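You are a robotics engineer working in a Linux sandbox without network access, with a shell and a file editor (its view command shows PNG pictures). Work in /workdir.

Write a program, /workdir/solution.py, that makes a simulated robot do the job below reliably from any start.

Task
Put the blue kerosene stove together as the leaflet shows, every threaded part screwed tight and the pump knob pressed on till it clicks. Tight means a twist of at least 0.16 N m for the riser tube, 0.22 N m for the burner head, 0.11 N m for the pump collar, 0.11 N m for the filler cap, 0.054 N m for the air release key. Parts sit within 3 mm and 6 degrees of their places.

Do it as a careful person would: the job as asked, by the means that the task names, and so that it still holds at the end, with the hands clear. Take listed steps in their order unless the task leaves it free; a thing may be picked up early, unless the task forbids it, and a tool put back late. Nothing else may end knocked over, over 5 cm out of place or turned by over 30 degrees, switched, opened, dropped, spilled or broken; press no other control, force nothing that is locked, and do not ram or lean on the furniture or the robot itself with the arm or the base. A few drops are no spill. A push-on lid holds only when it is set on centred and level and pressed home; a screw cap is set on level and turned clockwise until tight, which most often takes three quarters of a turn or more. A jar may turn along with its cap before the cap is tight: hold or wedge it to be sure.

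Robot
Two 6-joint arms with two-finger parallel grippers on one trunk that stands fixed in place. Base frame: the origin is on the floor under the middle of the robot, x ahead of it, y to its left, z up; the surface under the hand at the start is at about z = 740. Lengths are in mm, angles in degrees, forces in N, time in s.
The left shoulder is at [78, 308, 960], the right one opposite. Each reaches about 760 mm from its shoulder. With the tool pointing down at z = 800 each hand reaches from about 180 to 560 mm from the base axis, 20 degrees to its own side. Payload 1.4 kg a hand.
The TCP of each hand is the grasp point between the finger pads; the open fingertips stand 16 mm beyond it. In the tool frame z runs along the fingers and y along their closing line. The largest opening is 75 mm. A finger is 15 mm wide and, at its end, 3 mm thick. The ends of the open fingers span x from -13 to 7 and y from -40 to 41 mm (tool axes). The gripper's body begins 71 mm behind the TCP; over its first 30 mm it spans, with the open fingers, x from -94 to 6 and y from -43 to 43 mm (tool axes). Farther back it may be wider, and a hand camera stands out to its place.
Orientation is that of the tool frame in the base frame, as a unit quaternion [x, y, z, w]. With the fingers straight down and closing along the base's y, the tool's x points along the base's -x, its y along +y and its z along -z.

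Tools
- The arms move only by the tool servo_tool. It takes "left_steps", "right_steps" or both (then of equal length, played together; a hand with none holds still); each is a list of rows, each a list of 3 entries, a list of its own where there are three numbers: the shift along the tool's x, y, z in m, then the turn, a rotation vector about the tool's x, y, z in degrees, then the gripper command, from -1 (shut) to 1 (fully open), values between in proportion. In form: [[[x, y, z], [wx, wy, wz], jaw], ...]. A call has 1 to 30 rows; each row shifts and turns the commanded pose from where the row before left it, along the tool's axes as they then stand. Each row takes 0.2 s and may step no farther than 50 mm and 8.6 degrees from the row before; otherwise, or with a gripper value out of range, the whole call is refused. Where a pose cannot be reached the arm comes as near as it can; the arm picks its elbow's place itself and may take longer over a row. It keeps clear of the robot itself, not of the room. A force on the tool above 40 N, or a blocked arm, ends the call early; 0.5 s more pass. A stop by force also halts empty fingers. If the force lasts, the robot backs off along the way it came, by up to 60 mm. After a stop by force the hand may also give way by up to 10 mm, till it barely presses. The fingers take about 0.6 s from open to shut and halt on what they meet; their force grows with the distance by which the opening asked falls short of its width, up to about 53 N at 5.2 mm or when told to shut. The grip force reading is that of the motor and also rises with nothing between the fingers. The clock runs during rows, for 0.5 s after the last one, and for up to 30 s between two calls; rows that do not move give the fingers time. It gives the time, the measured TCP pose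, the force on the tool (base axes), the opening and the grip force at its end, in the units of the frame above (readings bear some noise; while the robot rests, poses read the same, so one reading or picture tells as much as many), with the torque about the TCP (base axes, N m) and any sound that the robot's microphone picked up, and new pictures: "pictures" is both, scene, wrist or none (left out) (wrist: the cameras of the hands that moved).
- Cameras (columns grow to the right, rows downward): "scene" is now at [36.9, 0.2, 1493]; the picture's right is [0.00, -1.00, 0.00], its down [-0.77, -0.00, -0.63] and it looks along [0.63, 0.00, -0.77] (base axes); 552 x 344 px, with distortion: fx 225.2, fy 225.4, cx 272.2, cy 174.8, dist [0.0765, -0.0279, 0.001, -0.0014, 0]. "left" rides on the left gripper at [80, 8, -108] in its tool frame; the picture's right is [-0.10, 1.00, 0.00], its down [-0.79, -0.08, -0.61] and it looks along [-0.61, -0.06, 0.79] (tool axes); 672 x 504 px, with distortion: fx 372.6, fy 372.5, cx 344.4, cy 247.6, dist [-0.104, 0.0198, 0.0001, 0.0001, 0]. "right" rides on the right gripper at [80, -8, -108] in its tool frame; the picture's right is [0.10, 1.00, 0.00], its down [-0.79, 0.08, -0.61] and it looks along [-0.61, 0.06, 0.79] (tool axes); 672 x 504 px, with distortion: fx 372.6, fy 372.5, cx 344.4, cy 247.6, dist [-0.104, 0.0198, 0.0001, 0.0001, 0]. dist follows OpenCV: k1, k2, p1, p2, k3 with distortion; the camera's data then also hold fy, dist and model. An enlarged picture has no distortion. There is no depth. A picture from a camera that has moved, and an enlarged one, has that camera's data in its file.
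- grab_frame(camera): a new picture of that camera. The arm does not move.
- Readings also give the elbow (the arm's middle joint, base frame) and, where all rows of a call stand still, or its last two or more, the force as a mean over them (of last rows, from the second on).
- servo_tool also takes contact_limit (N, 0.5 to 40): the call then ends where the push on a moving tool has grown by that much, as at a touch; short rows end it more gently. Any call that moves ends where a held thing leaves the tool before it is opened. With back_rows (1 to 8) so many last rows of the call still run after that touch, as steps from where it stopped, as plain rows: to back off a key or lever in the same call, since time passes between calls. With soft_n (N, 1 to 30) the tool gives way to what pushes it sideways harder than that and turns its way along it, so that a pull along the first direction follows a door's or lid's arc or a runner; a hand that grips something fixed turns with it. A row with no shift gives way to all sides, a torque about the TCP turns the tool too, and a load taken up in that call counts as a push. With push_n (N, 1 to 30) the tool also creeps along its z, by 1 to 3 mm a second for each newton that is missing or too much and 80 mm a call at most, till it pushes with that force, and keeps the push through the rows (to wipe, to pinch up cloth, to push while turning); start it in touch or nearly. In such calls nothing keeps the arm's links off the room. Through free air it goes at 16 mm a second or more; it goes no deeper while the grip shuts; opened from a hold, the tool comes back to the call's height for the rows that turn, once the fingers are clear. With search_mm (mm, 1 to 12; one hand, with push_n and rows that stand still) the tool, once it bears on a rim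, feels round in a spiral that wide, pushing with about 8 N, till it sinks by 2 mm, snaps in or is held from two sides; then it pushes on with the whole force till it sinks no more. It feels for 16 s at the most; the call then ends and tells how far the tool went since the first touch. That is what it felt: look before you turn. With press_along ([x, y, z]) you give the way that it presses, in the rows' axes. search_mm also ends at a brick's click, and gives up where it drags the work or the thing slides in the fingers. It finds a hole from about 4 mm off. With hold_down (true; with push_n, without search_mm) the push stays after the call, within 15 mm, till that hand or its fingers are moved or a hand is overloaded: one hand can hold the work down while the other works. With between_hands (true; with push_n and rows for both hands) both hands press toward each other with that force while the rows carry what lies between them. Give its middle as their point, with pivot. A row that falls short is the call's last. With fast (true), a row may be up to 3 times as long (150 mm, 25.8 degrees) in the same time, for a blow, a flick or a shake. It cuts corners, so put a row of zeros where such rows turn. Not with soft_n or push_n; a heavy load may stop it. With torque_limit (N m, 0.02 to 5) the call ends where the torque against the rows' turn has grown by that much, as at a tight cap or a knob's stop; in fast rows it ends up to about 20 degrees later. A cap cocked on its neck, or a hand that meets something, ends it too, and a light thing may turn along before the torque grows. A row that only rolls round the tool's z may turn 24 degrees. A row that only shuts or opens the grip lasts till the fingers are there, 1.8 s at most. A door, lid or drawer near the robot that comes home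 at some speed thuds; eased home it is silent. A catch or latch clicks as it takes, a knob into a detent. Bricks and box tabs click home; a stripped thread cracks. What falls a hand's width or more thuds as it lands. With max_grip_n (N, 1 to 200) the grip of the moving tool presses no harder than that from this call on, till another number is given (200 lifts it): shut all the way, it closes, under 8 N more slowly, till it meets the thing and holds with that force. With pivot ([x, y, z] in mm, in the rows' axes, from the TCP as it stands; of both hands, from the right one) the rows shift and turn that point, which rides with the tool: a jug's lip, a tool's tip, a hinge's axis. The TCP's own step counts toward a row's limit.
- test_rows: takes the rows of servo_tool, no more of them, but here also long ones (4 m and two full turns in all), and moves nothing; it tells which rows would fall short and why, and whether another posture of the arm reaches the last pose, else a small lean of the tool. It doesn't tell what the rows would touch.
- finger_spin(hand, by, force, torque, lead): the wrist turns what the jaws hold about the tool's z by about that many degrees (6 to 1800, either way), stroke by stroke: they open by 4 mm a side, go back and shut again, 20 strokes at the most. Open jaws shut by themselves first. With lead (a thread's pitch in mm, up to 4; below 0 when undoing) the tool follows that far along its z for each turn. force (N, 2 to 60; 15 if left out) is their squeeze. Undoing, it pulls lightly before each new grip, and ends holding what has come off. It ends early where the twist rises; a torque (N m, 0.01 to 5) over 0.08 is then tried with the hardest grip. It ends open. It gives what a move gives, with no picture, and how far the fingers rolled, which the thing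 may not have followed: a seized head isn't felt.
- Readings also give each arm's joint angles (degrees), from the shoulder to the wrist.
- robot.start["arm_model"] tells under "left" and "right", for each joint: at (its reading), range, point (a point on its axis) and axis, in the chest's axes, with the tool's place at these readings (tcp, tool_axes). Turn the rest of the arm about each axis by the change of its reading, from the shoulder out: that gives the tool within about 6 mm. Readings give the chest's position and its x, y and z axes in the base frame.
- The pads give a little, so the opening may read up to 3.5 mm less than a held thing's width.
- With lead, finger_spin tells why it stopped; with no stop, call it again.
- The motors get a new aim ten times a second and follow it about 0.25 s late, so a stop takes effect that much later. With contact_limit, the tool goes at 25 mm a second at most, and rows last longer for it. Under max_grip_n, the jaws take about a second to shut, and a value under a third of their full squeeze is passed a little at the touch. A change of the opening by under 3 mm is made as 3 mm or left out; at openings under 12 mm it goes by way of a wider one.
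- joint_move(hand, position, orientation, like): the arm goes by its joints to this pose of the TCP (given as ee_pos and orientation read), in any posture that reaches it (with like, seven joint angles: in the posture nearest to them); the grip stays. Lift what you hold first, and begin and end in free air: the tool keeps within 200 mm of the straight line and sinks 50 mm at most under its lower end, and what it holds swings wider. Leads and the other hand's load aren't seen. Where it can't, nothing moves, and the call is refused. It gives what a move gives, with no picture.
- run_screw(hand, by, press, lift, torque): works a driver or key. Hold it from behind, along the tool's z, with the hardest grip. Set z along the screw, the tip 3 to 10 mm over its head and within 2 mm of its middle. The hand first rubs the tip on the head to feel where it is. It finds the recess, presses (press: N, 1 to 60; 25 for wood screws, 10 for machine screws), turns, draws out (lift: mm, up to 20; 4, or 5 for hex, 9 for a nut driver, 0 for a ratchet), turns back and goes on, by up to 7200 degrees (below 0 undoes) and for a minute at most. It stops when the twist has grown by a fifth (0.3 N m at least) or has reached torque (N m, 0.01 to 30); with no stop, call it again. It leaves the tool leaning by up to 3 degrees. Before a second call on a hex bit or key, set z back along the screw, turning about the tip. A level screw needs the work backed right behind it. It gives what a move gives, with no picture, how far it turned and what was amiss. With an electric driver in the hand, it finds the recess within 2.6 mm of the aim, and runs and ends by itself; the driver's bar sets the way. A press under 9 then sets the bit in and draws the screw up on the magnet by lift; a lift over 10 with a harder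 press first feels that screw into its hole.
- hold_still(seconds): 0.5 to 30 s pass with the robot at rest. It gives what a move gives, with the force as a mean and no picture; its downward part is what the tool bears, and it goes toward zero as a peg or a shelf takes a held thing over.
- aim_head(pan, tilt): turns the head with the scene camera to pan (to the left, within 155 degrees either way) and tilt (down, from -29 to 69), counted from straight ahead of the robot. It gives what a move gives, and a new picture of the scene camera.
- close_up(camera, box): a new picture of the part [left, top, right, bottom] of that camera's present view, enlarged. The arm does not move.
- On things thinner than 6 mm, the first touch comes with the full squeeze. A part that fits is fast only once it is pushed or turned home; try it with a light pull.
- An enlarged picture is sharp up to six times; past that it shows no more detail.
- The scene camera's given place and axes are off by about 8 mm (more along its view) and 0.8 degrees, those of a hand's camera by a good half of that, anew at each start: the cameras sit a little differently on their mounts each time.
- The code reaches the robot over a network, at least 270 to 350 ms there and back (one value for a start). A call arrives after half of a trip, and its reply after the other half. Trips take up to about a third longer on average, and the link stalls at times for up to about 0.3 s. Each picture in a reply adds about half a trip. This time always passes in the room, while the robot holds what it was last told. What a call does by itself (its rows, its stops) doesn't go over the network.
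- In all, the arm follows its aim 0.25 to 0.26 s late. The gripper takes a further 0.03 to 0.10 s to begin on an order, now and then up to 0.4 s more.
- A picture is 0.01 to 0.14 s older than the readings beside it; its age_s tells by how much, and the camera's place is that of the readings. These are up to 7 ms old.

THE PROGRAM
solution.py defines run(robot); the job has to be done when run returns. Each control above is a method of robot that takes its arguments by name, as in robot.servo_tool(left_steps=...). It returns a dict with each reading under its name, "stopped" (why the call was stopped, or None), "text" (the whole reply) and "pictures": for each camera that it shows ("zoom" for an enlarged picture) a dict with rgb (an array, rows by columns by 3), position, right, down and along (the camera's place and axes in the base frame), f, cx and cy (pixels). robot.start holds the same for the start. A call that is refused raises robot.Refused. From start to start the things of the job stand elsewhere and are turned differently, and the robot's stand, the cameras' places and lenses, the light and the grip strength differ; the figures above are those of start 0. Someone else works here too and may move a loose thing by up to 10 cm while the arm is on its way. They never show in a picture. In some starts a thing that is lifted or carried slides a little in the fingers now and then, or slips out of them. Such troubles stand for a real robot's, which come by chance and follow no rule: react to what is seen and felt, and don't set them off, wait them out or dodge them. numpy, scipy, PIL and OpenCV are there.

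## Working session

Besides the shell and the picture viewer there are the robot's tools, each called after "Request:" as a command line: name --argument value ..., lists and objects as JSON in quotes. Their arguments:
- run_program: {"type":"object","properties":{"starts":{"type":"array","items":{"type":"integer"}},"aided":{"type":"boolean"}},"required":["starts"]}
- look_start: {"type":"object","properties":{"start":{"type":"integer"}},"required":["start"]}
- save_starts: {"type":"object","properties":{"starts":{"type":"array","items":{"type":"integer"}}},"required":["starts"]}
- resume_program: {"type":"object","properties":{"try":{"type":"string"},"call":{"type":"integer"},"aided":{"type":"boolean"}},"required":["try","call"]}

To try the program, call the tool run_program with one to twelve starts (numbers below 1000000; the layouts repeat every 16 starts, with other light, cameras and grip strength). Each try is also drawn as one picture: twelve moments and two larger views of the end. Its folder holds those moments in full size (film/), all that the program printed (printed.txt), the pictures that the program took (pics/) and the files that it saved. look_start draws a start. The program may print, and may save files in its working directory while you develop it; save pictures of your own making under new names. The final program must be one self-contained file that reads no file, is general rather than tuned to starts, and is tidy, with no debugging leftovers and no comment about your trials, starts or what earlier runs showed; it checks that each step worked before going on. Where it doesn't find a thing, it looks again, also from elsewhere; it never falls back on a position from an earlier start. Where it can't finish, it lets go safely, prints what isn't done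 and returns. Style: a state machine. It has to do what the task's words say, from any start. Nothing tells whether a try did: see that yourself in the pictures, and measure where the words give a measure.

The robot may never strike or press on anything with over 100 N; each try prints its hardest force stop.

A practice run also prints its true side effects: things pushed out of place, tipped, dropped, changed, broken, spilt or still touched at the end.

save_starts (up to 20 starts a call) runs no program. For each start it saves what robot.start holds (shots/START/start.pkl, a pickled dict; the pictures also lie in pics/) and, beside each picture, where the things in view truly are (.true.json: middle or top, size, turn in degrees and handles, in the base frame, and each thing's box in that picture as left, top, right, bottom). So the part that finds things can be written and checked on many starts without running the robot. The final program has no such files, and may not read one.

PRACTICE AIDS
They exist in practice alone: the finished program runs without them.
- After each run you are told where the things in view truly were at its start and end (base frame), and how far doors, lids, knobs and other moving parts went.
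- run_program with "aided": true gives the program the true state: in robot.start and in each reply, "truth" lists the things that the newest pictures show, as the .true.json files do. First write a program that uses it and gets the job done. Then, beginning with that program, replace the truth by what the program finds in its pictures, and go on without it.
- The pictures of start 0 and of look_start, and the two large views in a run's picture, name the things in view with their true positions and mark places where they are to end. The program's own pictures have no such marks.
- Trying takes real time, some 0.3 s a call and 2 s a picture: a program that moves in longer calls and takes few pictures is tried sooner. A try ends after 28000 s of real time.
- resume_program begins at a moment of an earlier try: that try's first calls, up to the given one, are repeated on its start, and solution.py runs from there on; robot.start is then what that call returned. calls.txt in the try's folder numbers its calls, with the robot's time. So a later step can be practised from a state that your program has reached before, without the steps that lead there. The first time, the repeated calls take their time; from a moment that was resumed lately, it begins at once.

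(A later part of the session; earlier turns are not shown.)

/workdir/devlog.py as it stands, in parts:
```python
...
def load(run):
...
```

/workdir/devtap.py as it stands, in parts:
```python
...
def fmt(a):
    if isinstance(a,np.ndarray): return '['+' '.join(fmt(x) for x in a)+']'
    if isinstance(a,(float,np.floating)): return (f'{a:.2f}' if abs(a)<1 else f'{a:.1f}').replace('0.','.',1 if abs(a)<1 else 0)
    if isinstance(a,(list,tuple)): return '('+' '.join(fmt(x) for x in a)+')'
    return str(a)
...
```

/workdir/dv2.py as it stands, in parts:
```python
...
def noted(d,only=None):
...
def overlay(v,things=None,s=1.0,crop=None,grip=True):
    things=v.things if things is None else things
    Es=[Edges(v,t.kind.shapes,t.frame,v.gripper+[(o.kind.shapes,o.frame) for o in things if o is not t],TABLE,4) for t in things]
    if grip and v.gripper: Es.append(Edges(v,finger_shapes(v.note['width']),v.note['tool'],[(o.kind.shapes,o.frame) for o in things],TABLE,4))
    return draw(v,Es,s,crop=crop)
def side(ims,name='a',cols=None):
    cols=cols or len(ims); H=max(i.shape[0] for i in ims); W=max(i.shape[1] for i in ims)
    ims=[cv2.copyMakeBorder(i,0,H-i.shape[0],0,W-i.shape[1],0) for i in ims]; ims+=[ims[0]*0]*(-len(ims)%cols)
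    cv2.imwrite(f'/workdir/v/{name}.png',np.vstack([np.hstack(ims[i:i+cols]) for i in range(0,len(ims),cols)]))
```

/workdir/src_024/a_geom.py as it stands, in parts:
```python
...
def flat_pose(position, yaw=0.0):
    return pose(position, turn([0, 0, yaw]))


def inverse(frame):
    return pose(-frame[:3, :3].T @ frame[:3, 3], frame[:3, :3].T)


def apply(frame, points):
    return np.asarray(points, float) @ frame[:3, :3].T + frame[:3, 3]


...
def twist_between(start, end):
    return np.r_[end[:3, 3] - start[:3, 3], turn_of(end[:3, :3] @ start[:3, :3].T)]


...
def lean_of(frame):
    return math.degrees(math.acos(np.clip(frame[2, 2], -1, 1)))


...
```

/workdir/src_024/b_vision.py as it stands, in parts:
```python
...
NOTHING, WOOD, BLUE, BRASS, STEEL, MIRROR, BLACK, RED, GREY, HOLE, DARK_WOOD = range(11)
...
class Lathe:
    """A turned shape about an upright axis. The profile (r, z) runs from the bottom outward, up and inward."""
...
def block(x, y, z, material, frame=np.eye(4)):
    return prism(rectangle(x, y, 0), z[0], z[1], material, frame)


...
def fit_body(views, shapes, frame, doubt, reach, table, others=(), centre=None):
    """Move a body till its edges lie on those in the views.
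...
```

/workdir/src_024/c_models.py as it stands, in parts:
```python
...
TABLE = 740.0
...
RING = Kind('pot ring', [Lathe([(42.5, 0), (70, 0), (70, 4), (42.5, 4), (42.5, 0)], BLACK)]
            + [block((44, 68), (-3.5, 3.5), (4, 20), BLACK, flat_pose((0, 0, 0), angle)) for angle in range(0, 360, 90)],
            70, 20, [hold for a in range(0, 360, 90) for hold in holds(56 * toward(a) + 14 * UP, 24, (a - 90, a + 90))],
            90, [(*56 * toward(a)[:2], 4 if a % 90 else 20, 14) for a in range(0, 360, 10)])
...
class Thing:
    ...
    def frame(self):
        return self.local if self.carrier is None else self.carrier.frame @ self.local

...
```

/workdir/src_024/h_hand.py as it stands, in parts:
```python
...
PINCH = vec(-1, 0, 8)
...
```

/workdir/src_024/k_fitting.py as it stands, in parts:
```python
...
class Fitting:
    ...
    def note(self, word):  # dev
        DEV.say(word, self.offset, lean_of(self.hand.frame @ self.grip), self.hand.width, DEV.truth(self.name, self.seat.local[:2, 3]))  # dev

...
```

View /workdir/v/a.png

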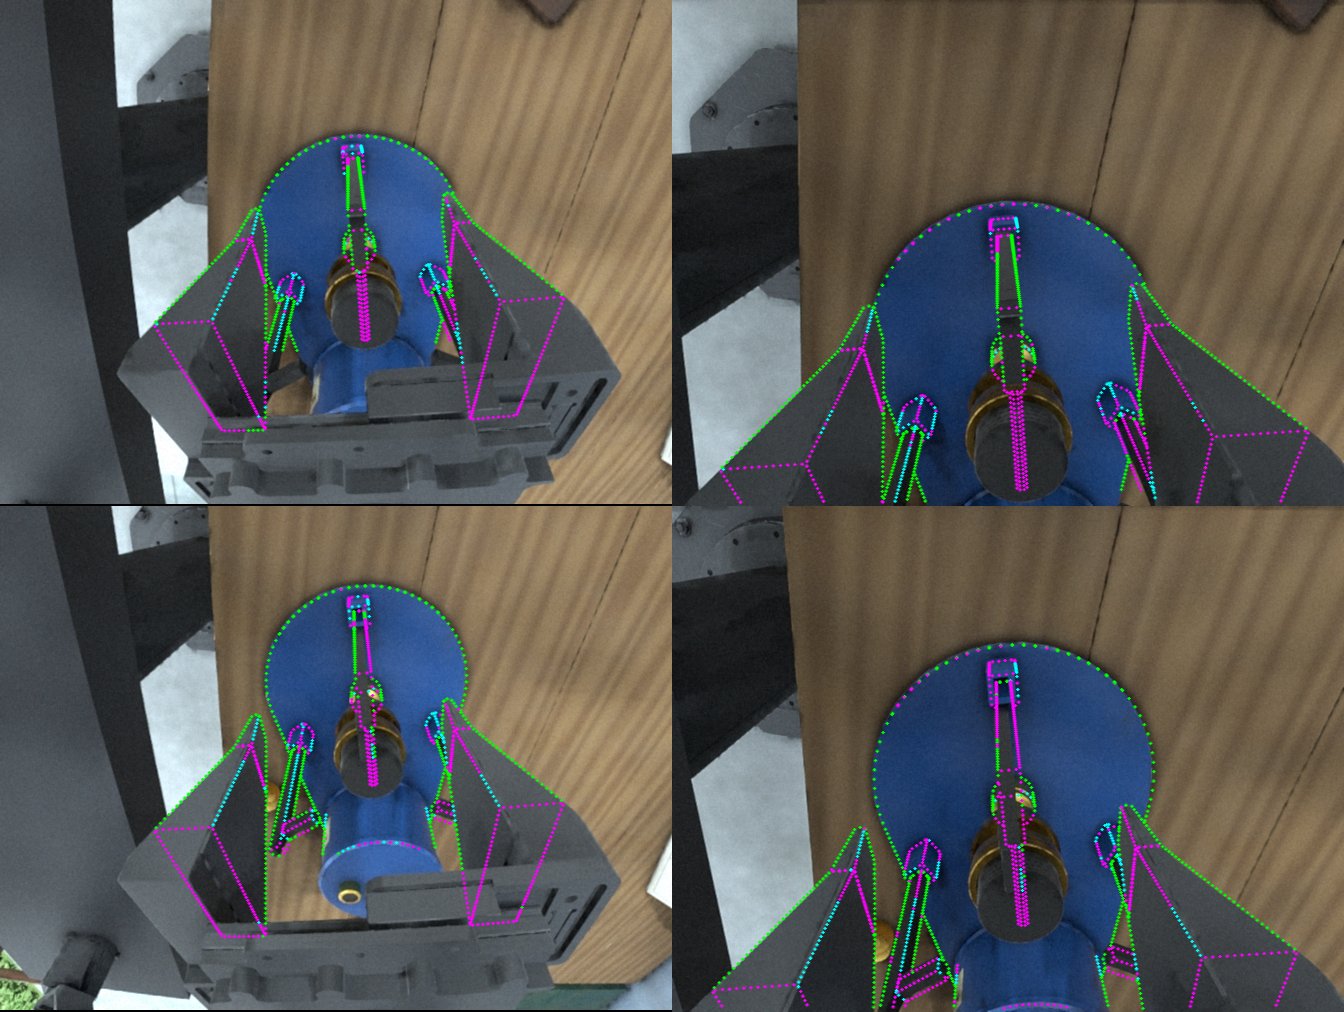

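```bash
cd /workdir; for s in 496 498 501 503 504 505 506 507; do t=$(grep "===== pot ring" runs/024_start$s/dev.txt | head -1 | cut -ds -f1); [ -n "$t" ] && { echo "-- $s"; RUN=024 W=125 ./ins.sh $s $t $((t+62)) 'measured\|landed\|upright\|lower\|SITS pot\|in hand\|before left' | head -11; }; done; sed -n 75,125p src/b_vision.py; grep -n "def fit_body" -A62 src/b_vision.py
```

```text
-- 496
814s p69 before left pot ring 28 .08 [-1.1 8.5 0 0 0 -1.6]
831s p71 in hand [.04 -.84 .39 .21 -1.7 -.34] .62 .37 709
831s p71 in hand [.02 -.87 .42 .19 -1.8 -.35] .59 .36 710
831s p71 in hand [.20 -.36 -1 .42 -.48 -.67] .56 .31 714
831s p71 in hand [.10 -.70 .05 .14 -1.5 -.41] .60 .36 713
831s p71 in hand [-.01 -.89 .46 .24 -1.7 -.33] .62 .37 709
831s p71 in hand [.08 -.81 .35 .19 -1.7 -.36] .62 .37 708
831s p71 in hand [-.55 -.50 .70 .80 -1.3 .32] .60 .38 714
831s p71 measured [-3.5 2.9 18.0] 1.3 22.8 (T [-1.8 -2.6] 167 194 -91 2)
848s p71 landed [-.09 .15 4.0] 1.2 22.8 (T [1.3 .34] 153 179 -91 2)
849s p71 upright [2.9 -.55 .18] .24 22.8 (T [1.4 4.3] 152 174 -91 1)
-- 503
1399s p94 before left pot ring 0 76.6 [5.6 .18 0 0 0 -1.5]
1413s p96 in hand [4.8 .67 -.99 .42 -1.1 -.38] .74 .44 754
1413s p96 in hand [4.8 .68 -1 .53 -1.2 -.32] .73 .44 757
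1413s p96 in hand [4.8 .66 -1.1 .55 -1.1 -.27] .74 .44 757
1413s p96 in hand [4.8 .67 -1.00 .45 -1.1 -.36] .74 .44 756
1413s p96 in hand [4.8 .68 -.90 .26 -1.2 -.49] .76 .44 753
1413s p96 in hand [4.8 .66 -1 .46 -1.1 -.29] .74 .44 761
1413s p96 in hand [4.6 .62 -.67 -.37 -.93 -1.1] .77 .44 750
1413s p96 measured [-10.8 6.3 15.6] 2.2 22.4 (T [-4.3 -10.2] 165 190 0 2)
1431s p96 landed [-5.2 7.5 5.2] 2.3 22.4 (T [-5 -4.2] 155 180 0 2)
1432s p96 upright [-5.6 6.8 -.19] 1.2 22.4 (T [-6 -4.1] 152 173 0 0)
-- 504
1028s p82 before left pot ring 0 -106.3 [3 -.86 0 0 0 .21]
1048s p84 in hand [-.67 -1.1 -.15 -.20 -1.2 -.48] .74 .45 707
1048s p84 in hand [-.67 -1.1 -.13 -.20 -1.2 -.51] .73 .44 707
1048s p84 in hand [-.65 -1.1 -.20 -.27 -1.2 -.49] .74 .45 707
1048s p84 in hand [-.67 -1.1 -.17 -.23 -1.1 -.47] .73 .45 707
1048s p84 in hand [-.68 -1.1 -.12 -.16 -1.2 -.49] .75 .45 706
1048s p84 in hand [-.65 -1.1 -.14 -.21 -1.2 -.53] .74 .45 706
1048s p84 in hand [-.70 -1.1 -.16 -.18 -1.1 -.40] .74 .45 705
1048s p84 measured [-2.2 .58 20.3] .70 22.8 (T [1.2 -2.8] 172 197 179 2)
1065s p84 landed [-1 2.1 8.8] .20 22.8 (T [.28 -.81] 159 184 179 2)
1075s p84 landed [-.46 1.6 6.2] .15 22.8 (T [1.3 .17] 156 182 179 2)
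-- 505
1552s p88 before left pot ring 0 83.4 [2.7 4 0 0 0 -1.0]
1568s p90 in hand [1.2 .51 -.56 .32 -1.7 .36] .70 .43 838
1568s p90 in hand [1.2 .52 -.58 .32 -1.8 .37] .69 .43 838
1568s p90 in hand [1.2 .49 -.65 .44 -1.6 .36] .69 .43 838
1568s p90 in hand [1.2 .49 -.60 .39 -1.7 .35] .69 .43 837
1568s p90 in hand [1.2 .53 -.51 .27 -1.7 .37] .71 .43 835
1568s p90 in hand [1.2 .51 -.56 .32 -1.7 .36] .70 .43 837
1568s p90 in hand [1.2 .51 -.56 .35 -1.7 .35] .70 .43 837
1568s p90 measured [-6.8 -.95 21.5] 2.5 22.6 (T [1.2 -5.8] 173 197 0 1)
1587s p90 landed [-.56 1.9 1.1] 1.5 22.6 (T [.33 2.2] 150 178 0 3)
1588s p90 upright [.02 .38 -1.8] .19 22.7 (T [.35 3.2] 152 173 0 0)
-- 506
772s p67 before left pot ring 0 112.7 [9.4 -4.6 0 0 0 -2.3]
776s p68 before left pot ring 20 21.1 [.09 .21 0 0 0 -.15]
790s p70 in hand [-.47 .88 -.32 -.57 -.78 .09] .75 .45 724
790s p70 in hand [-.48 .90 -.30 -.60 -.84 .07] .73 .44 723
790s p70 in hand [-.47 .86 -.38 -.49 -.73 .18] .75 .44 723
790s p70 in hand [-.47 .87 -.35 -.53 -.75 .14] .74 .45 724
790s p70 in hand [-.48 .90 -.29 -.61 -.81 .05] .74 .45 723
790s p70 in hand [-.47 .88 -.32 -.58 -.80 .09] .74 .45 725
790s p70 in hand [-.47 .88 -.33 -.56 -.78 .06] .75 .45 723
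790s p70 measured [-6.7 3 17.4] 2.1 22.6 (T [-2.1 -6.3] 164 195 -90 3)
805s p70 landed [-.89 2.2 2.3] 1.1 22.6 (T [-.81 -.38] 151 178 -89 2)
-- 507
1038s p72 before left pot ring 35 -22.6 [20.7 16.3 0 0 0 -26.8]
1041s p73 before left pot ring 35 4.5 [-.22 1.8 0 0 0 .45]
1055s p75 in hand [-1.4 -.39 -.22 .98 -2 1.3] .63 .39 749
1055s p75 in hand [-.65 1.6 2.8 -3.6 -.54 .75] .33 .22 717
1055s p75 in hand [.09 -.33 -4 .26 -.94 -1.1] .42 .25 736
1055s p75 in hand [-1.4 -.35 -.25 .97 -2 1.3] .63 .39 747
1055s p75 in hand [.54 1 3.4 -3 1.1 2.1] .42 .22 735
1055s p75 in hand [2.4 2.2 .15 -3.7 .39 3.7] .37 .21 724
1055s p75 in hand [-1.4 -.39 -.22 .98 -2 1.3] .63 .39 750
1055s p75 measured [-2.1 4.9 24.3] .90 22.8 (T [-2.8 -3.8] 176 199 -91 1)
1070s p75 landed [-.35 .19 7.1] 1.1 22.8 (T [2.3 -.85] 159 181 -90 1)
    @cached_property
    def likeness(self):
        """By material, how much each pixel looks like it."""
        tones = tones_of(self.smooth)
        table = tones[::3, ::3][(abs(tones[::3, ::3, :2] - (0.3, 0.35)) < (0.18, 0.2)).all(-1)]
        tones -= np.median(table, 0) if len(table) > 200 else vec(0.23, 0.28, 4.5)
        redder, yellower, brighter = np.moveaxis(tones, -1, 0)
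        brass, blue = ramp(yellower + 0.2 * np.maximum(brighter, 0), 0.15, 0.3), ramp(-redder - yellower, 0.8, 1.05)
        red = ramp(redder, 0.35, 0.6) * (1 - brass)
        plain = ramp(-redder - yellower, 0.1, 0.22) * (1 - blue)
        return {WOOD: ramp(-np.hypot(redder, yellower), -0.13, -0.06), BRASS: brass, BLUE: blue, RED: red,
                BLACK: plain * ramp(-brighter, -0.1, 0.3), STEEL: plain * ramp(brighter, -0.5, -0.1),
                DARK_WOOD: ramp(redder - yellower, 0.03, 0.08) * (1 - red) * ramp(-brighter, -0.3, 0),
                HOLE: ramp(-brighter, 0.1, 0.6)}


def spread(length, step):
    count = max(int(length / step), 1)
    return (np.arange(count) + 0.5) / count


class Lathe:
    """A turned shape about an upright axis. The profile (r, z) runs from the bottom outward, up and inward."""

    def __init__(self, profile, material, at=(0, 0, 0), rims=None):
        self.profile, self.material, self.at = np.array(profile, float), material, vec(*at)
        self.rims = range(len(profile)) if rims is None else rims
        low, high = self.profile[:, 1].min(), self.profile[:, 1].max()
        self.middle = self.at + UP * (low + high) / 2
        self.reach = math.hypot(self.profile[:, 0].max(), (high - low) / 2)
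        self.corners = self.at + [r * toward(angle) + z * UP for r, z in profile for angle in range(0, 360, 30)]

    def edges(self, eye, step):
        """Points and directions of the rims and of the outline seen from eye."""
        eye = eye - self.at
        points, tangents = [np.zeros((0, 3))], [np.zeros((0, 3))]
        for r, z in self.profile[list(self.rims)]:
            if r > 0:
                angle = 2 * np.pi * spread(max(2 * np.pi * r, 16 * step), step)
                points.append(np.c_[r * np.cos(angle), r * np.sin(angle), np.full(len(angle), z)])
                tangents.append(np.c_[-np.sin(angle), np.cos(angle), 0 * angle])
        for (r0, z0), (r1, z1) in zip(self.profile, self.profile[1:]):
            if z1 - z0 < 1.5:
                continue
            cosine = (r0 + (r1 - r0) * (eye[2] - z0) / (z1 - z0)) / max(math.hypot(*eye[:2]), 1e-6)
            for side in (-1, 1) if abs(cosine) < 1 else ():
                outward = toward(heading(eye) + side * math.degrees(math.acos(cosine)))
                start, run = outward * r0 + UP * z0, outward * (r1 - r0) + UP * (z1 - z0)
                along = spread(norm(run), step)
                points.append(start + along[:, None] * run)
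                tangents.append(np.tile(unit(run), (len(along), 1)))
295:def fit_body(views, shapes, frame, doubt, reach, table, others=(), centre=None):
296-    """Move a body till its edges lie on those in the views.
297-
298-    doubt holds the spread of the six freedoms about the first guess, reach is how far off it may be (mm).
299-    """
300-    first = frame
301-    centre = frame[:3, 3] if centre is None else centre
302-    prior = np.diag(1 / np.maximum(np.array(doubt, float), 1e-3) ** 2) if np.ndim(doubt) == 1 else np.linalg.inv(doubt)
303-    scales = [view.focal[0] / norm(centre - view.eye) for view in views]
304-    steps = [nudged(np.eye(4), 0.01 * axis, centre) for axis in np.eye(6)]
305-    while True:
306-        last = reach * max(scales) < 5
307-        blurs = [max(reach * scale * 0.6, 2.0) for scale in scales]
308-        sets = [Edges(view, shapes, frame, list(others), table, min(2.2 * blur + 1, 70), 5 if last else 7)
309-                for view, blur in zip(views, blurs)]
310-        for narrowing in (1.0, 0.85, 0.7, 0.6, 0.6):
311-            information, pull, trusts = np.zeros((6, 6)), np.zeros(6), [np.zeros(0)]
312-            for edges, blur in zip(sets, blurs):
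313-                if not len(edges.pixels):
314-                    continue
315-                shift = edges.shift(frame)
316-                target, trust = edges.targets(shift, blur * narrowing)
317-                slopes = np.array([edges.shift(step @ frame) - shift for step in steps]).T / 0.01
318-                weight = trust * np.where(edges.outline, 1.0, 0.4) / (blur * narrowing) ** 2
319-                information += slopes.T @ (slopes * weight[:, None])
320-                pull += slopes.T @ (weight * (target - shift))
321-                trusts.append(trust)
322-            gone = twist_between(pose(centre), frame @ inverse(first) @ pose(centre))
323-            frame = nudged(frame, np.linalg.solve(information + prior, pull - prior @ gone), centre)
324-        if last:
325-            return Fit(frame, information, np.concatenate(trusts), np.concatenate([edges.outline for edges in sets]))
326-        reach *= 0.4
```

```bash
cd /workdir; sed -n 80,220p src/g_bench.py; sed -n 215,294p src/b_vision.py
```

```text
        view = zoomed(self.robot, 'scene', wide, middle, min(magnify, 6))
        view.frame = shifted(view.told, -self.scene_error)
        DEV.view(view, self)  # dev
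        return view

    def find_tank(self, wide):
        for match in Search(wide, []).candidates([TANK])[:1]:
            view = self.tile(wide, match.middle, 520)
            fit = fit_body([view], TANK.shapes, match.frame, [10, 10, 0.1, 0.01, 0.01, 4], 18, TABLE)
            if match.quality > 0.3 and fit.support > 0.45:
                self.tank = Tank(self.belief, fit.frame)
        return bool(self.tank)

    def find_rack(self, views):
        """Look for the rack with what stands in it."""
        rack, load = self.rack, self.load_of(self.rack) if self.rack else []
        kind = loaded_rack([part.local for part in load if part.kind is LEG] if rack else RACK_LEGS)
        searches = [Search(view, view.gripper + self.bodies([rack, *load, *self.loose])) for view in views]
        matches = ranked(match for search in searches for match in search.candidates([kind], rack and rack.place, 220))
        if not matches or matches[0].quality < GOOD_MATCH:
            return False
        if not rack:
            self.rack = Thing(RACK, matches[0].frame)
            self.parts += [Thing(LEG, local, self.rack) for local in RACK_LEGS] + [Thing(PLUNGER, RACK_PLUNGER, self.rack)]
        self.rack.set(matches[0].frame)
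        return True

    def survey(self, aim, parts):
        """Search the whole table for these parts with the head's camera, and for the tank and the rack if need be."""
        wide = self.overview(aim)
        if self.tank or self.find_tank(wide):
            views = [self.tile(wide, middle) for middle in TILES]
            if not self.rack:
                self.find_rack(views)
            self.discover(views, parts)

    def discover(self, views, parts):
        """Search views from one place for these parts, wherever they may be."""
        searches = [Search(view, view.gripper + self.bodies(self.loose), any(part.fallen for part in parts)) for view in views]
        self.adopt([(part, distinct(match for search in searches for match in search.candidates(part.ways)))
                    for part in parts], views[0].eye)

    def adopt(self, offers, eye):
        """Give the parts the best of the matches on offer; returns those that have got one."""
        others = [(part.middle, part.kind.radius) for part in self.loose if part not in dict(offers)]
        chosen = share_out(offers, eye, others)[1]
        DEV.say('adopt', [(p.kind.name[-6:], m[0].kind.angle if m else 0, round(float(m[0].quality), 2) if m else 0, round(norm(chosen[p].place - p.place)) if p in chosen else None) for p, m in offers])  # dev
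        for part, match in chosen.items():
            part.set(match.frame, match.kind)
        return list(chosen)

    def realign(self, before):
        """Carry the head camera's findings along with the tank, which it had seen at before."""
        error = before[:3, 3] - self.tank.place
        self.scene_error += error
        for thing in (self.rack, *self.loose):
            thing.set(shifted(thing.frame, -error))

    def refresh(self, view, wanted=None):
        """Bring the places of the loose parts in a hand's view up to date; returns those that it shows."""
        on_tank = bool(wanted) and (wanted.fallen or wanted.place[2] > TABLE + 1)
        search, offers = Search(view, view.gripper + self.bodies(self.loose), on_tank), []
        for part in self.loose:
            shows = search.shows(part) and norm(part.place - view.eye) < 480
            if shows or part is wanted:
                matches = [search.closest(part.kind, part.place, 22, yaw_of(part.frame))]
                if matches[0].quality < 0.75:
                    matches += [Match(match.kind, match.frame, match.quality - 0.05)
                                for match in search.candidates(part.ways, part.place)]
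                offers.append((part, distinct(matches)))
        return self.adopt(offers, view.eye)

    def tell_apart(self, view, part):
        """The filler cap and the pump collar look alike from afar; swap the two if this is the other one."""
        twin = next((other for other in self.load_of(None) if {other.kind, part.kind} == {FILLER_CAP, COLLAR}), None)
        if twin:
            search = Search(view, view.gripper + self.bodies(self.loose), part.place[2] > TABLE + 1)
            collar, cap = (search.closest(kind, part.place, 8).quality for kind in (COLLAR, FILLER_CAP))
            DEV.say('twins', part.kind.name, collar, cap)  # dev
            if collar < cap - 0.2 if part.kind is COLLAR else collar > cap - 0.03:
                part.kind, twin.kind = twin.kind, part.kind

    def recognise(self, view, part):
        """Tell from close by in which way a part that has fallen rests."""
        search, others = Search(view, view.gripper + self.bodies(self.loose), True), view.gripper + self.bodies([part])
        matches = [search.closest(way, part.place, 0.6 * way.reach) for way in part.ways]
        if part.kind.upright is PLUNGER:
            align(view, matches[-1], others)
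        else:
            matches += [search.closest(match.kind, match.place, 6, yaw_of(match.frame) + 180)
                        for match in matches if match.kind.period == 360]
        fits = {match: fit_body([view], match.kind.shapes, match.frame, [3, 3, 1, 2, 2, 5], 3, TABLE, others)
                for match in matches if match.quality > ranked(matches)[0].quality - 0.25}
        best = max(fits, key=lambda match: match.quality + 0.0012 * fits[match].evidence + 0.01 * (not match.kind.angle))
        DEV.say('recognise', part.kind.name, best.kind.angle, [(m.kind.angle, round(yaw_of(m.frame)), m.quality, f.clarity, round(f.evidence)) for m, f in fits.items()], DEV.truth(part.kind.name, apply(inverse(self.tank.frame), part.place)[:2]))  # dev
        part.set(standing([*best.place[:2], yaw_of(fits[best].frame)], part.place[2]), best.kind)

    def sight(self, thing, views, shift=4.0, turning=5.0):
        """Fit a thing that stands still in views from one place, and learn from it about the arm."""
        view, middle, floor = views[0], pose(thing.kind.middle), thing.place[2]
        frozen, camera = view.frame, view.place
        load = [part for part in self.load_of(thing) if part.kind in ((LEG,) if thing is self.rack else FIRM_KINDS)]
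        shapes = thing.kind.shapes + [Moved(shape, part.local) for part in load for shape in part.kind.shapes]
        unknowns = thing.unknowns if thing is self.tank else self.belief.add(
            [*thing.place[:2], yaw_of(thing.frame)], [50, 50, 20 if thing.kind.period else 0.01])

        def predict(values):
            return frozen @ inverse(camera(values)) @ standing(values[unknowns], floor) @ middle
        index = np.r_[view.unknowns, unknowns]
        guess = predict(self.belief.values)
        if thing is self.tank:
            doubt = self.belief.doubt(predict, index)
            reach = max(2.5 * math.sqrt(np.trace(doubt[:3, :3])), 5)
        else:
            doubt = self.belief.doubt(predict, view.unknowns)
            doubt += np.diag(vec(shift, shift, 0, 0, 0, turning * bool(thing.kind.period)) ** 2)
            reach = 1.5 * shift
        others = view.gripper + self.bodies([thing, *load])
        fit = fit_body(views, shapes, guess @ inverse(middle), 4 * doubt, reach, TABLE, others, guess[:3, 3])
        if fit.support < 0.8 and thing in (self.tank, self.rack):
            bolder = fit_body(views, shapes, guess @ inverse(middle), 36 * doubt, 3 * reach, TABLE, others, guess[:3, 3])
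            fit = bolder if bolder.support > fit.support + 0.1 else fit
        DEV.say('sight', thing.kind.name, round(reach, 1), twist_between(guess, fit.frame @ middle), round(fit.support, 2), fit.count)  # dev
        if fit.support > 0.5:
            self.belief.observe(predict, index, fit.frame @ middle, fit.information)
            if thing is not self.tank:
                thing.set(standing(self.belief.values[unknowns], floor))
            return fit

    def sight_tank(self, views):
        """Fit the tank, searching the first view for it if it is not where it was."""
        fit = self.sight(self.tank, views)
        if not fit:
            matches = Search(views[0], views[0].gripper).candidates([TANK], self.tank.place, 300)
            if matches and matches[0].quality > 0.45:
                self.tank.loosen(10, 4, matches[0].frame)
                fit = self.sight(self.tank, views)
        return fit
            local_eye, local_rays = apply(inverse(frame), eye), rays @ frame[:3, :3]
            for shape in shapes:
                gap = shape.middle - local_eye
                near = np.flatnonzero(gap @ gap - (local_rays @ gap) ** 2 <= shape.reach ** 2)
                if len(near):
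                    found = shape.depth(local_eye, local_rays[near])
                    closer = found < depth[near]
                    depth[near[closer]], material[near[closer]] = found[closer], shape.material
    return depth, material


class Edges:
    """The visible edge points of a body in one view, with how strongly the picture shows an edge beside each."""

    def __init__(self, view, shapes, frame, others, table, span, spacing=5.0):
        self.view = view
        eye = apply(inverse(frame), view.eye)
        parts = [s.edges(eye, max(spacing * norm(s.middle - eye) / view.focal[0], 0.3)) for s in shapes]
        local, tangents = (np.concatenate(column) for column in zip(*parts))
        points, tangents = apply(frame, local), tangents @ frame[:3, :3].T
        pixels = view.project(points)
        index = np.flatnonzero(view.holds(pixels, 3) & ((points - view.eye) @ view.frame[:3, 2] > 20))
        scene = [(shapes, frame)] + others
        sight = points[index] - view.eye
        depth, _ = cast(scene, view.eye, unit(sight), table - 0.5)
        self.index = index = index[depth > np.linalg.norm(sight, axis=1) - 0.5]
        self.local, self.pixels = local[index], pixels[index]
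        along = unit(view.project(points[index] + 0.2 * tangents[index]) - self.pixels)
        self.normals = np.c_[-along[:, 1], along[:, 0]]
        self.offsets = np.arange(-span, span + 0.01, 0.5 if span <= 8 else 1.0)
        self.strength = np.zeros((len(index), len(self.offsets)))
        self.outline = np.zeros(len(index), bool)
        if len(index):
            before, after = (cast(scene, view.eye, view.rays(self.pixels + side * self.normals), table)[1]
                             for side in (-1.5, 1.5))
            self.measure(along, before, after)

    def measure(self, along, before, after):
        line = self.pixels[:, None] + self.offsets[:, None] * self.normals[:, None]
        colours = sum(sample(self.view.smooth, line + shift * along[:, None]) for shift in (-1.5, 0, 1.5)) / 3
        step = self.offsets[1] - self.offsets[0]
        light = np.linalg.norm(colours, axis=2).mean(1, keepdims=True) + 25
        change = np.linalg.norm(np.gradient(colours, step, axis=1), axis=2) / light
        expected = np.nan_to_num(TONES[after] - TONES[before])
        contrast = expected ** 2 @ TONE_WEIGHTS
        self.outline = contrast > 0.02
        share = (np.gradient(tones_of(colours), step, axis=1) * (expected * TONE_WEIGHTS)[:, None]).sum(2)
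        share = np.maximum(share, 0) / np.maximum(contrast, 0.02)[:, None]
        directed = np.maximum(np.cbrt(change * share ** 2) * 0.7, 0.35 * change)
        self.strength = np.where(self.outline[:, None], directed, 0.5 * change)
        self.strength *= self.view.holds(line, 1)

    def shift(self, frame):
        """How far the points of the body at frame have moved across their edges, in pixels."""
        return ((self.view.project(apply(frame, self.local)) - self.pixels) * self.normals).sum(1)

    def targets(self, shift, blur):
        """Where each edge lies in the picture, looking about blur pixels around shift, and the trust in it."""
        window = np.exp(-0.5 * ((self.offsets - shift[:, None]) / blur) ** 2)
        peak = (self.strength * window).argmax(1)
        near = np.exp(-0.5 * ((self.offsets - self.offsets[peak, None]) / 1.5) ** 2) * self.strength ** 3 + 1e-15
        target = (near * self.offsets).sum(1) / near.sum(1)
        height = self.strength[np.arange(len(peak)), peak]
        return target, height ** 2 / (height ** 2 + 0.04 ** 2) * np.exp(-0.5 * ((target - shift) / blur) ** 2)


class Fit:
    """Result of fitting a body: its frame, and how well each freedom is known.

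    Support is the share of its outline that the pictures show, clarity the mean trust in all its edges;
    evidence grows with each edge that shows and falls with each that does not.
    """

    def __init__(self, frame, information, trust, outline):
        self.frame, self.information = frame, information
        self.support = (trust[outline] > 0.25).sum() / max(outline.sum(), 1)
        self.clarity, self.evidence = trust.sum() / max(len(trust), 1), (trust - 0.4).sum()
        self.count, self.trust, self.outline = outline.sum(), trust, outline  # dev
```

```bash
cd /workdir; cat > /tmp/r1.py <<'E'
import sys; sys.path[:0]=['/workdir','/workdir/src']
from dv2 import *
from devtap import fmt
ims=[]
for s,(a,b) in {496:(70,71),504:(83,84),506:(69,70),507:(74,75)}.items():
    V=noted(f'024_start{s}',only={a,b}); w,n=V[a],V[b]
    ring=[t for t in w.things if t.kind is RING][0]; oth=w.gripper+[(t.kind.shapes,t.frame) for t in w.things if t is not ring]
    tool=w.note['tool']; axes=block_diag(tool[:3,:3],tool[:3,:3])
    for sp in ((2,.7,2,.6,.8,1.5),(3,2,3,3,4,3)):
        f=fit_body([w,n],RING.shapes,ring.frame,axes@np.diag(np.square(sp))@axes.T,8,TABLE,oth,apply(tool,PINCH))
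        print(s,fmt(twist_between(inverse(tool)@ring.frame,inverse(tool)@f.frame)),round(f.support,2),round(lean_of(f.frame),1),fmt(f.frame[:3,3]))
    ring.local=f.frame
    ims+=[overlay(w,[ring],1.0),overlay(n,[ring],1.0)]
side(ims[:4]+ims[6:],'a',2)
E
python3 /tmp/r1.py
```

```text
496 [.06 -.78 .26 .14 -1.7 -.37] 0.51 1.1 [316.7 49.9 910.7]
496 [.05 -.82 .31 .15 -1.8 -.37] 0.51 1.1 [316.7 49.9 910.6]
504 [-.68 -1.1 -.06 -.07 -1.2 -.55] 0.71 0.8 [320.8 43.7 913.7]
504 [-.66 -1.2 -.04 -.09 -1.3 -.61] 0.72 0.9 [320.8 43.7 913.6]
506 [-.48 .92 -.29 -.63 -.88 .08] 0.69 1.8 [317.9 46.3 910.1]
506 [-.48 .93 -.28 -.65 -.89 .04] 0.69 1.8 [317.9 46.3 910.1]
507 [-1.4 -.33 -.30 .93 -2.0 1.4] 0.56 0.7 [322.6 47.5 917.6]
507 [-1.4 -.36 -.27 .94 -2.0 1.4] 0.56 0.7 [322.6 47.5 917.6]
```

View /workdir/v/a.png

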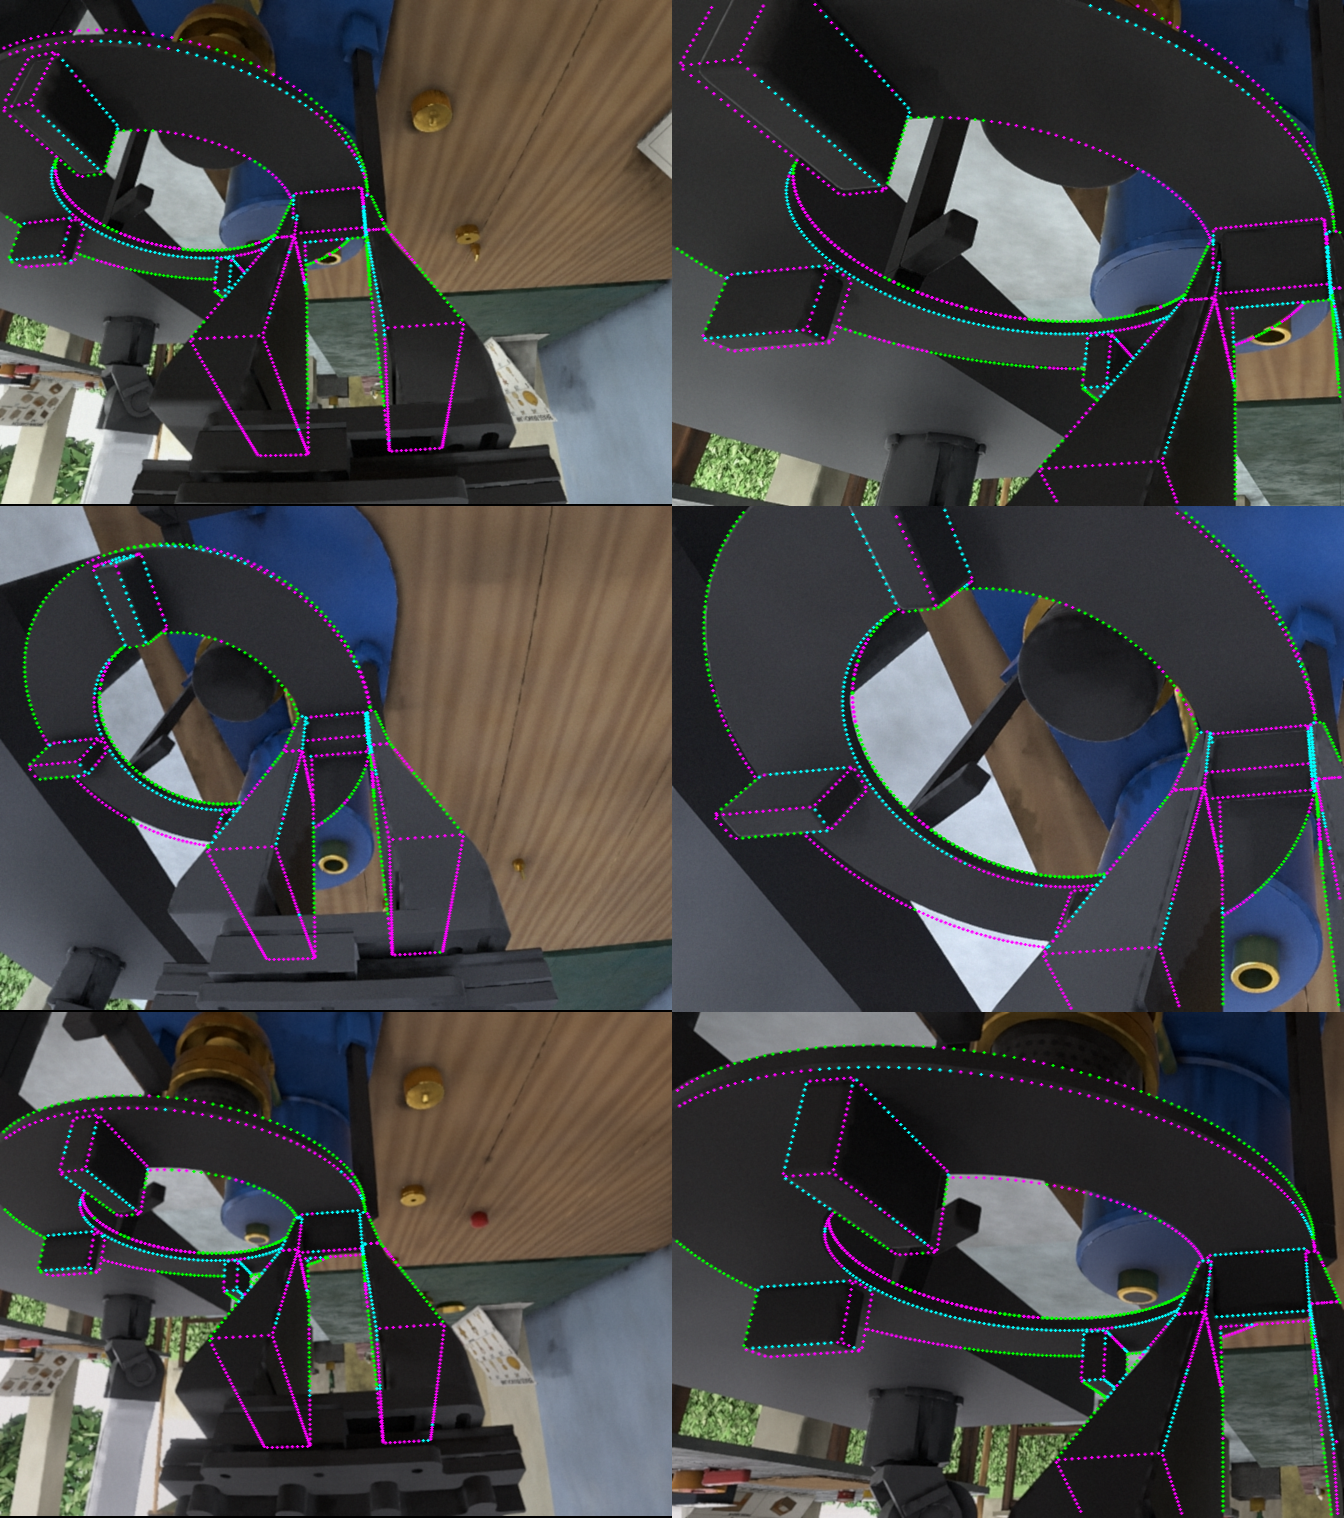

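```bash
cd /workdir; python3 - <<'E'
import json,glob
for n in (0,1,2,3):
    f=glob.glob(f'shots/{n}/pics/*scene*.true.json')[0]
    d=json.load(open(f)); d=d if isinstance(d,list) else d.get('things',d)
    for t in d:
        if 'ring' in str(t.get('name')): print(t)
E
cat > /tmp/r2.py <<'E'
import sys; sys.path[:0]=['/workdir','/workdir/src']
from dv2 import *
from devtap import fmt
data=[]
for s,(a,b) in {496:(70,71),504:(83,84),506:(69,70),507:(74,75),505:(89,90)}.items():
    V=noted(f'024_start{s}',only={a,b}); w,n=V[a],V[b]
    ring=[t for t in w.things if t.kind is RING][0]; oth=w.gripper+[(t.kind.shapes,t.frame) for t in w.things if t.kind.name in('tank',)]
    f=fit_body([w,n],RING.shapes,ring.frame,[3,3,3,3,3,3],8,TABLE,oth)
    data.append([w,n,oth,f.frame])
def shapes(p):
    R,r,t,x0,x1,hw,top=p
    return [Lathe([(r,0),(R,0),(R,t),(r,t),(r,0)],BLACK)]+[block((x0,x1),(-hw,hw),(t,top),BLACK,flat_pose((0,0,0),a)) for a in range(0,360,90)]
def score(p,upd=False):
    tot=[]
    for d in data:
        f=fit_body([d[0]],shapes(p),d[3],[3,3,3,3,3,3],2.5,TABLE,d[2]); tot.append(f.clarity)
        if upd: d[3]=f.frame
    return np.mean(tot)
p=np.array([70,42.5,4,44,68,3.5,20.]); best=score(p); print(best)
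for step in (0.6,0.3):
  for rep in range(2):
    for i in range(1,7):
        for sg in (1,-1):
            while True:
                q=p.copy(); q[i]+=sg*step; s=score(q)
                if s>best+0.001: best,p=s,q; score(p,True)
                else: break
    print(step,p,best,flush=True)
E
OMP_NUM_THREADS=1 timeout 500 python3 /tmp/r2.py
```

```text
{'name': 'pot ring', 'centre': [617.0, 382.0, 750.0], 'size': [140.0, 140.0, 20.0], 'yaw': -77.0, 'tilt': 0, 'foot_top_z': [740.0, 760.0], 'box': [164, 168, 200, 197]}
{'name': 'pot ring', 'centre': [637.0, 366.0, 750.0], 'size': [140.0, 140.0, 20.0], 'yaw': -90.0, 'tilt': 0, 'foot_top_z': [740.0, 760.0], 'box': [139, 138, 183, 172]}
{'name': 'pot ring', 'centre': [645.0, 404.0, 750.0], 'size': [140.0, 140.0, 20.0], 'yaw': -94.0, 'tilt': 0, 'foot_top_z': [740.0, 760.0], 'box': [165, 103, 205, 135]}
{'name': 'pot ring', 'centre': [665.0, 354.0, 750.0], 'size': [140.0, 140.0, 20.0], 'yaw': -76.0, 'tilt': 0, 'foot_top_z': [740.0, 760.0], 'box': [188, 134, 220, 160]}
0.42097280015614585
0.6 [70.  43.7  3.4 45.2 68.   3.5 19.4] 0.5041903013510951
0.6 [70.  43.1  3.4 45.2 68.   3.5 19.4] 0.5302554141138017
0.3 [70.  43.1  3.4 45.5 68.   3.5 19.4] 0.5327031066317136
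0.3 [70.  43.1  3.4 45.5 68.   3.5 19.4] 0.5327031066317136
```

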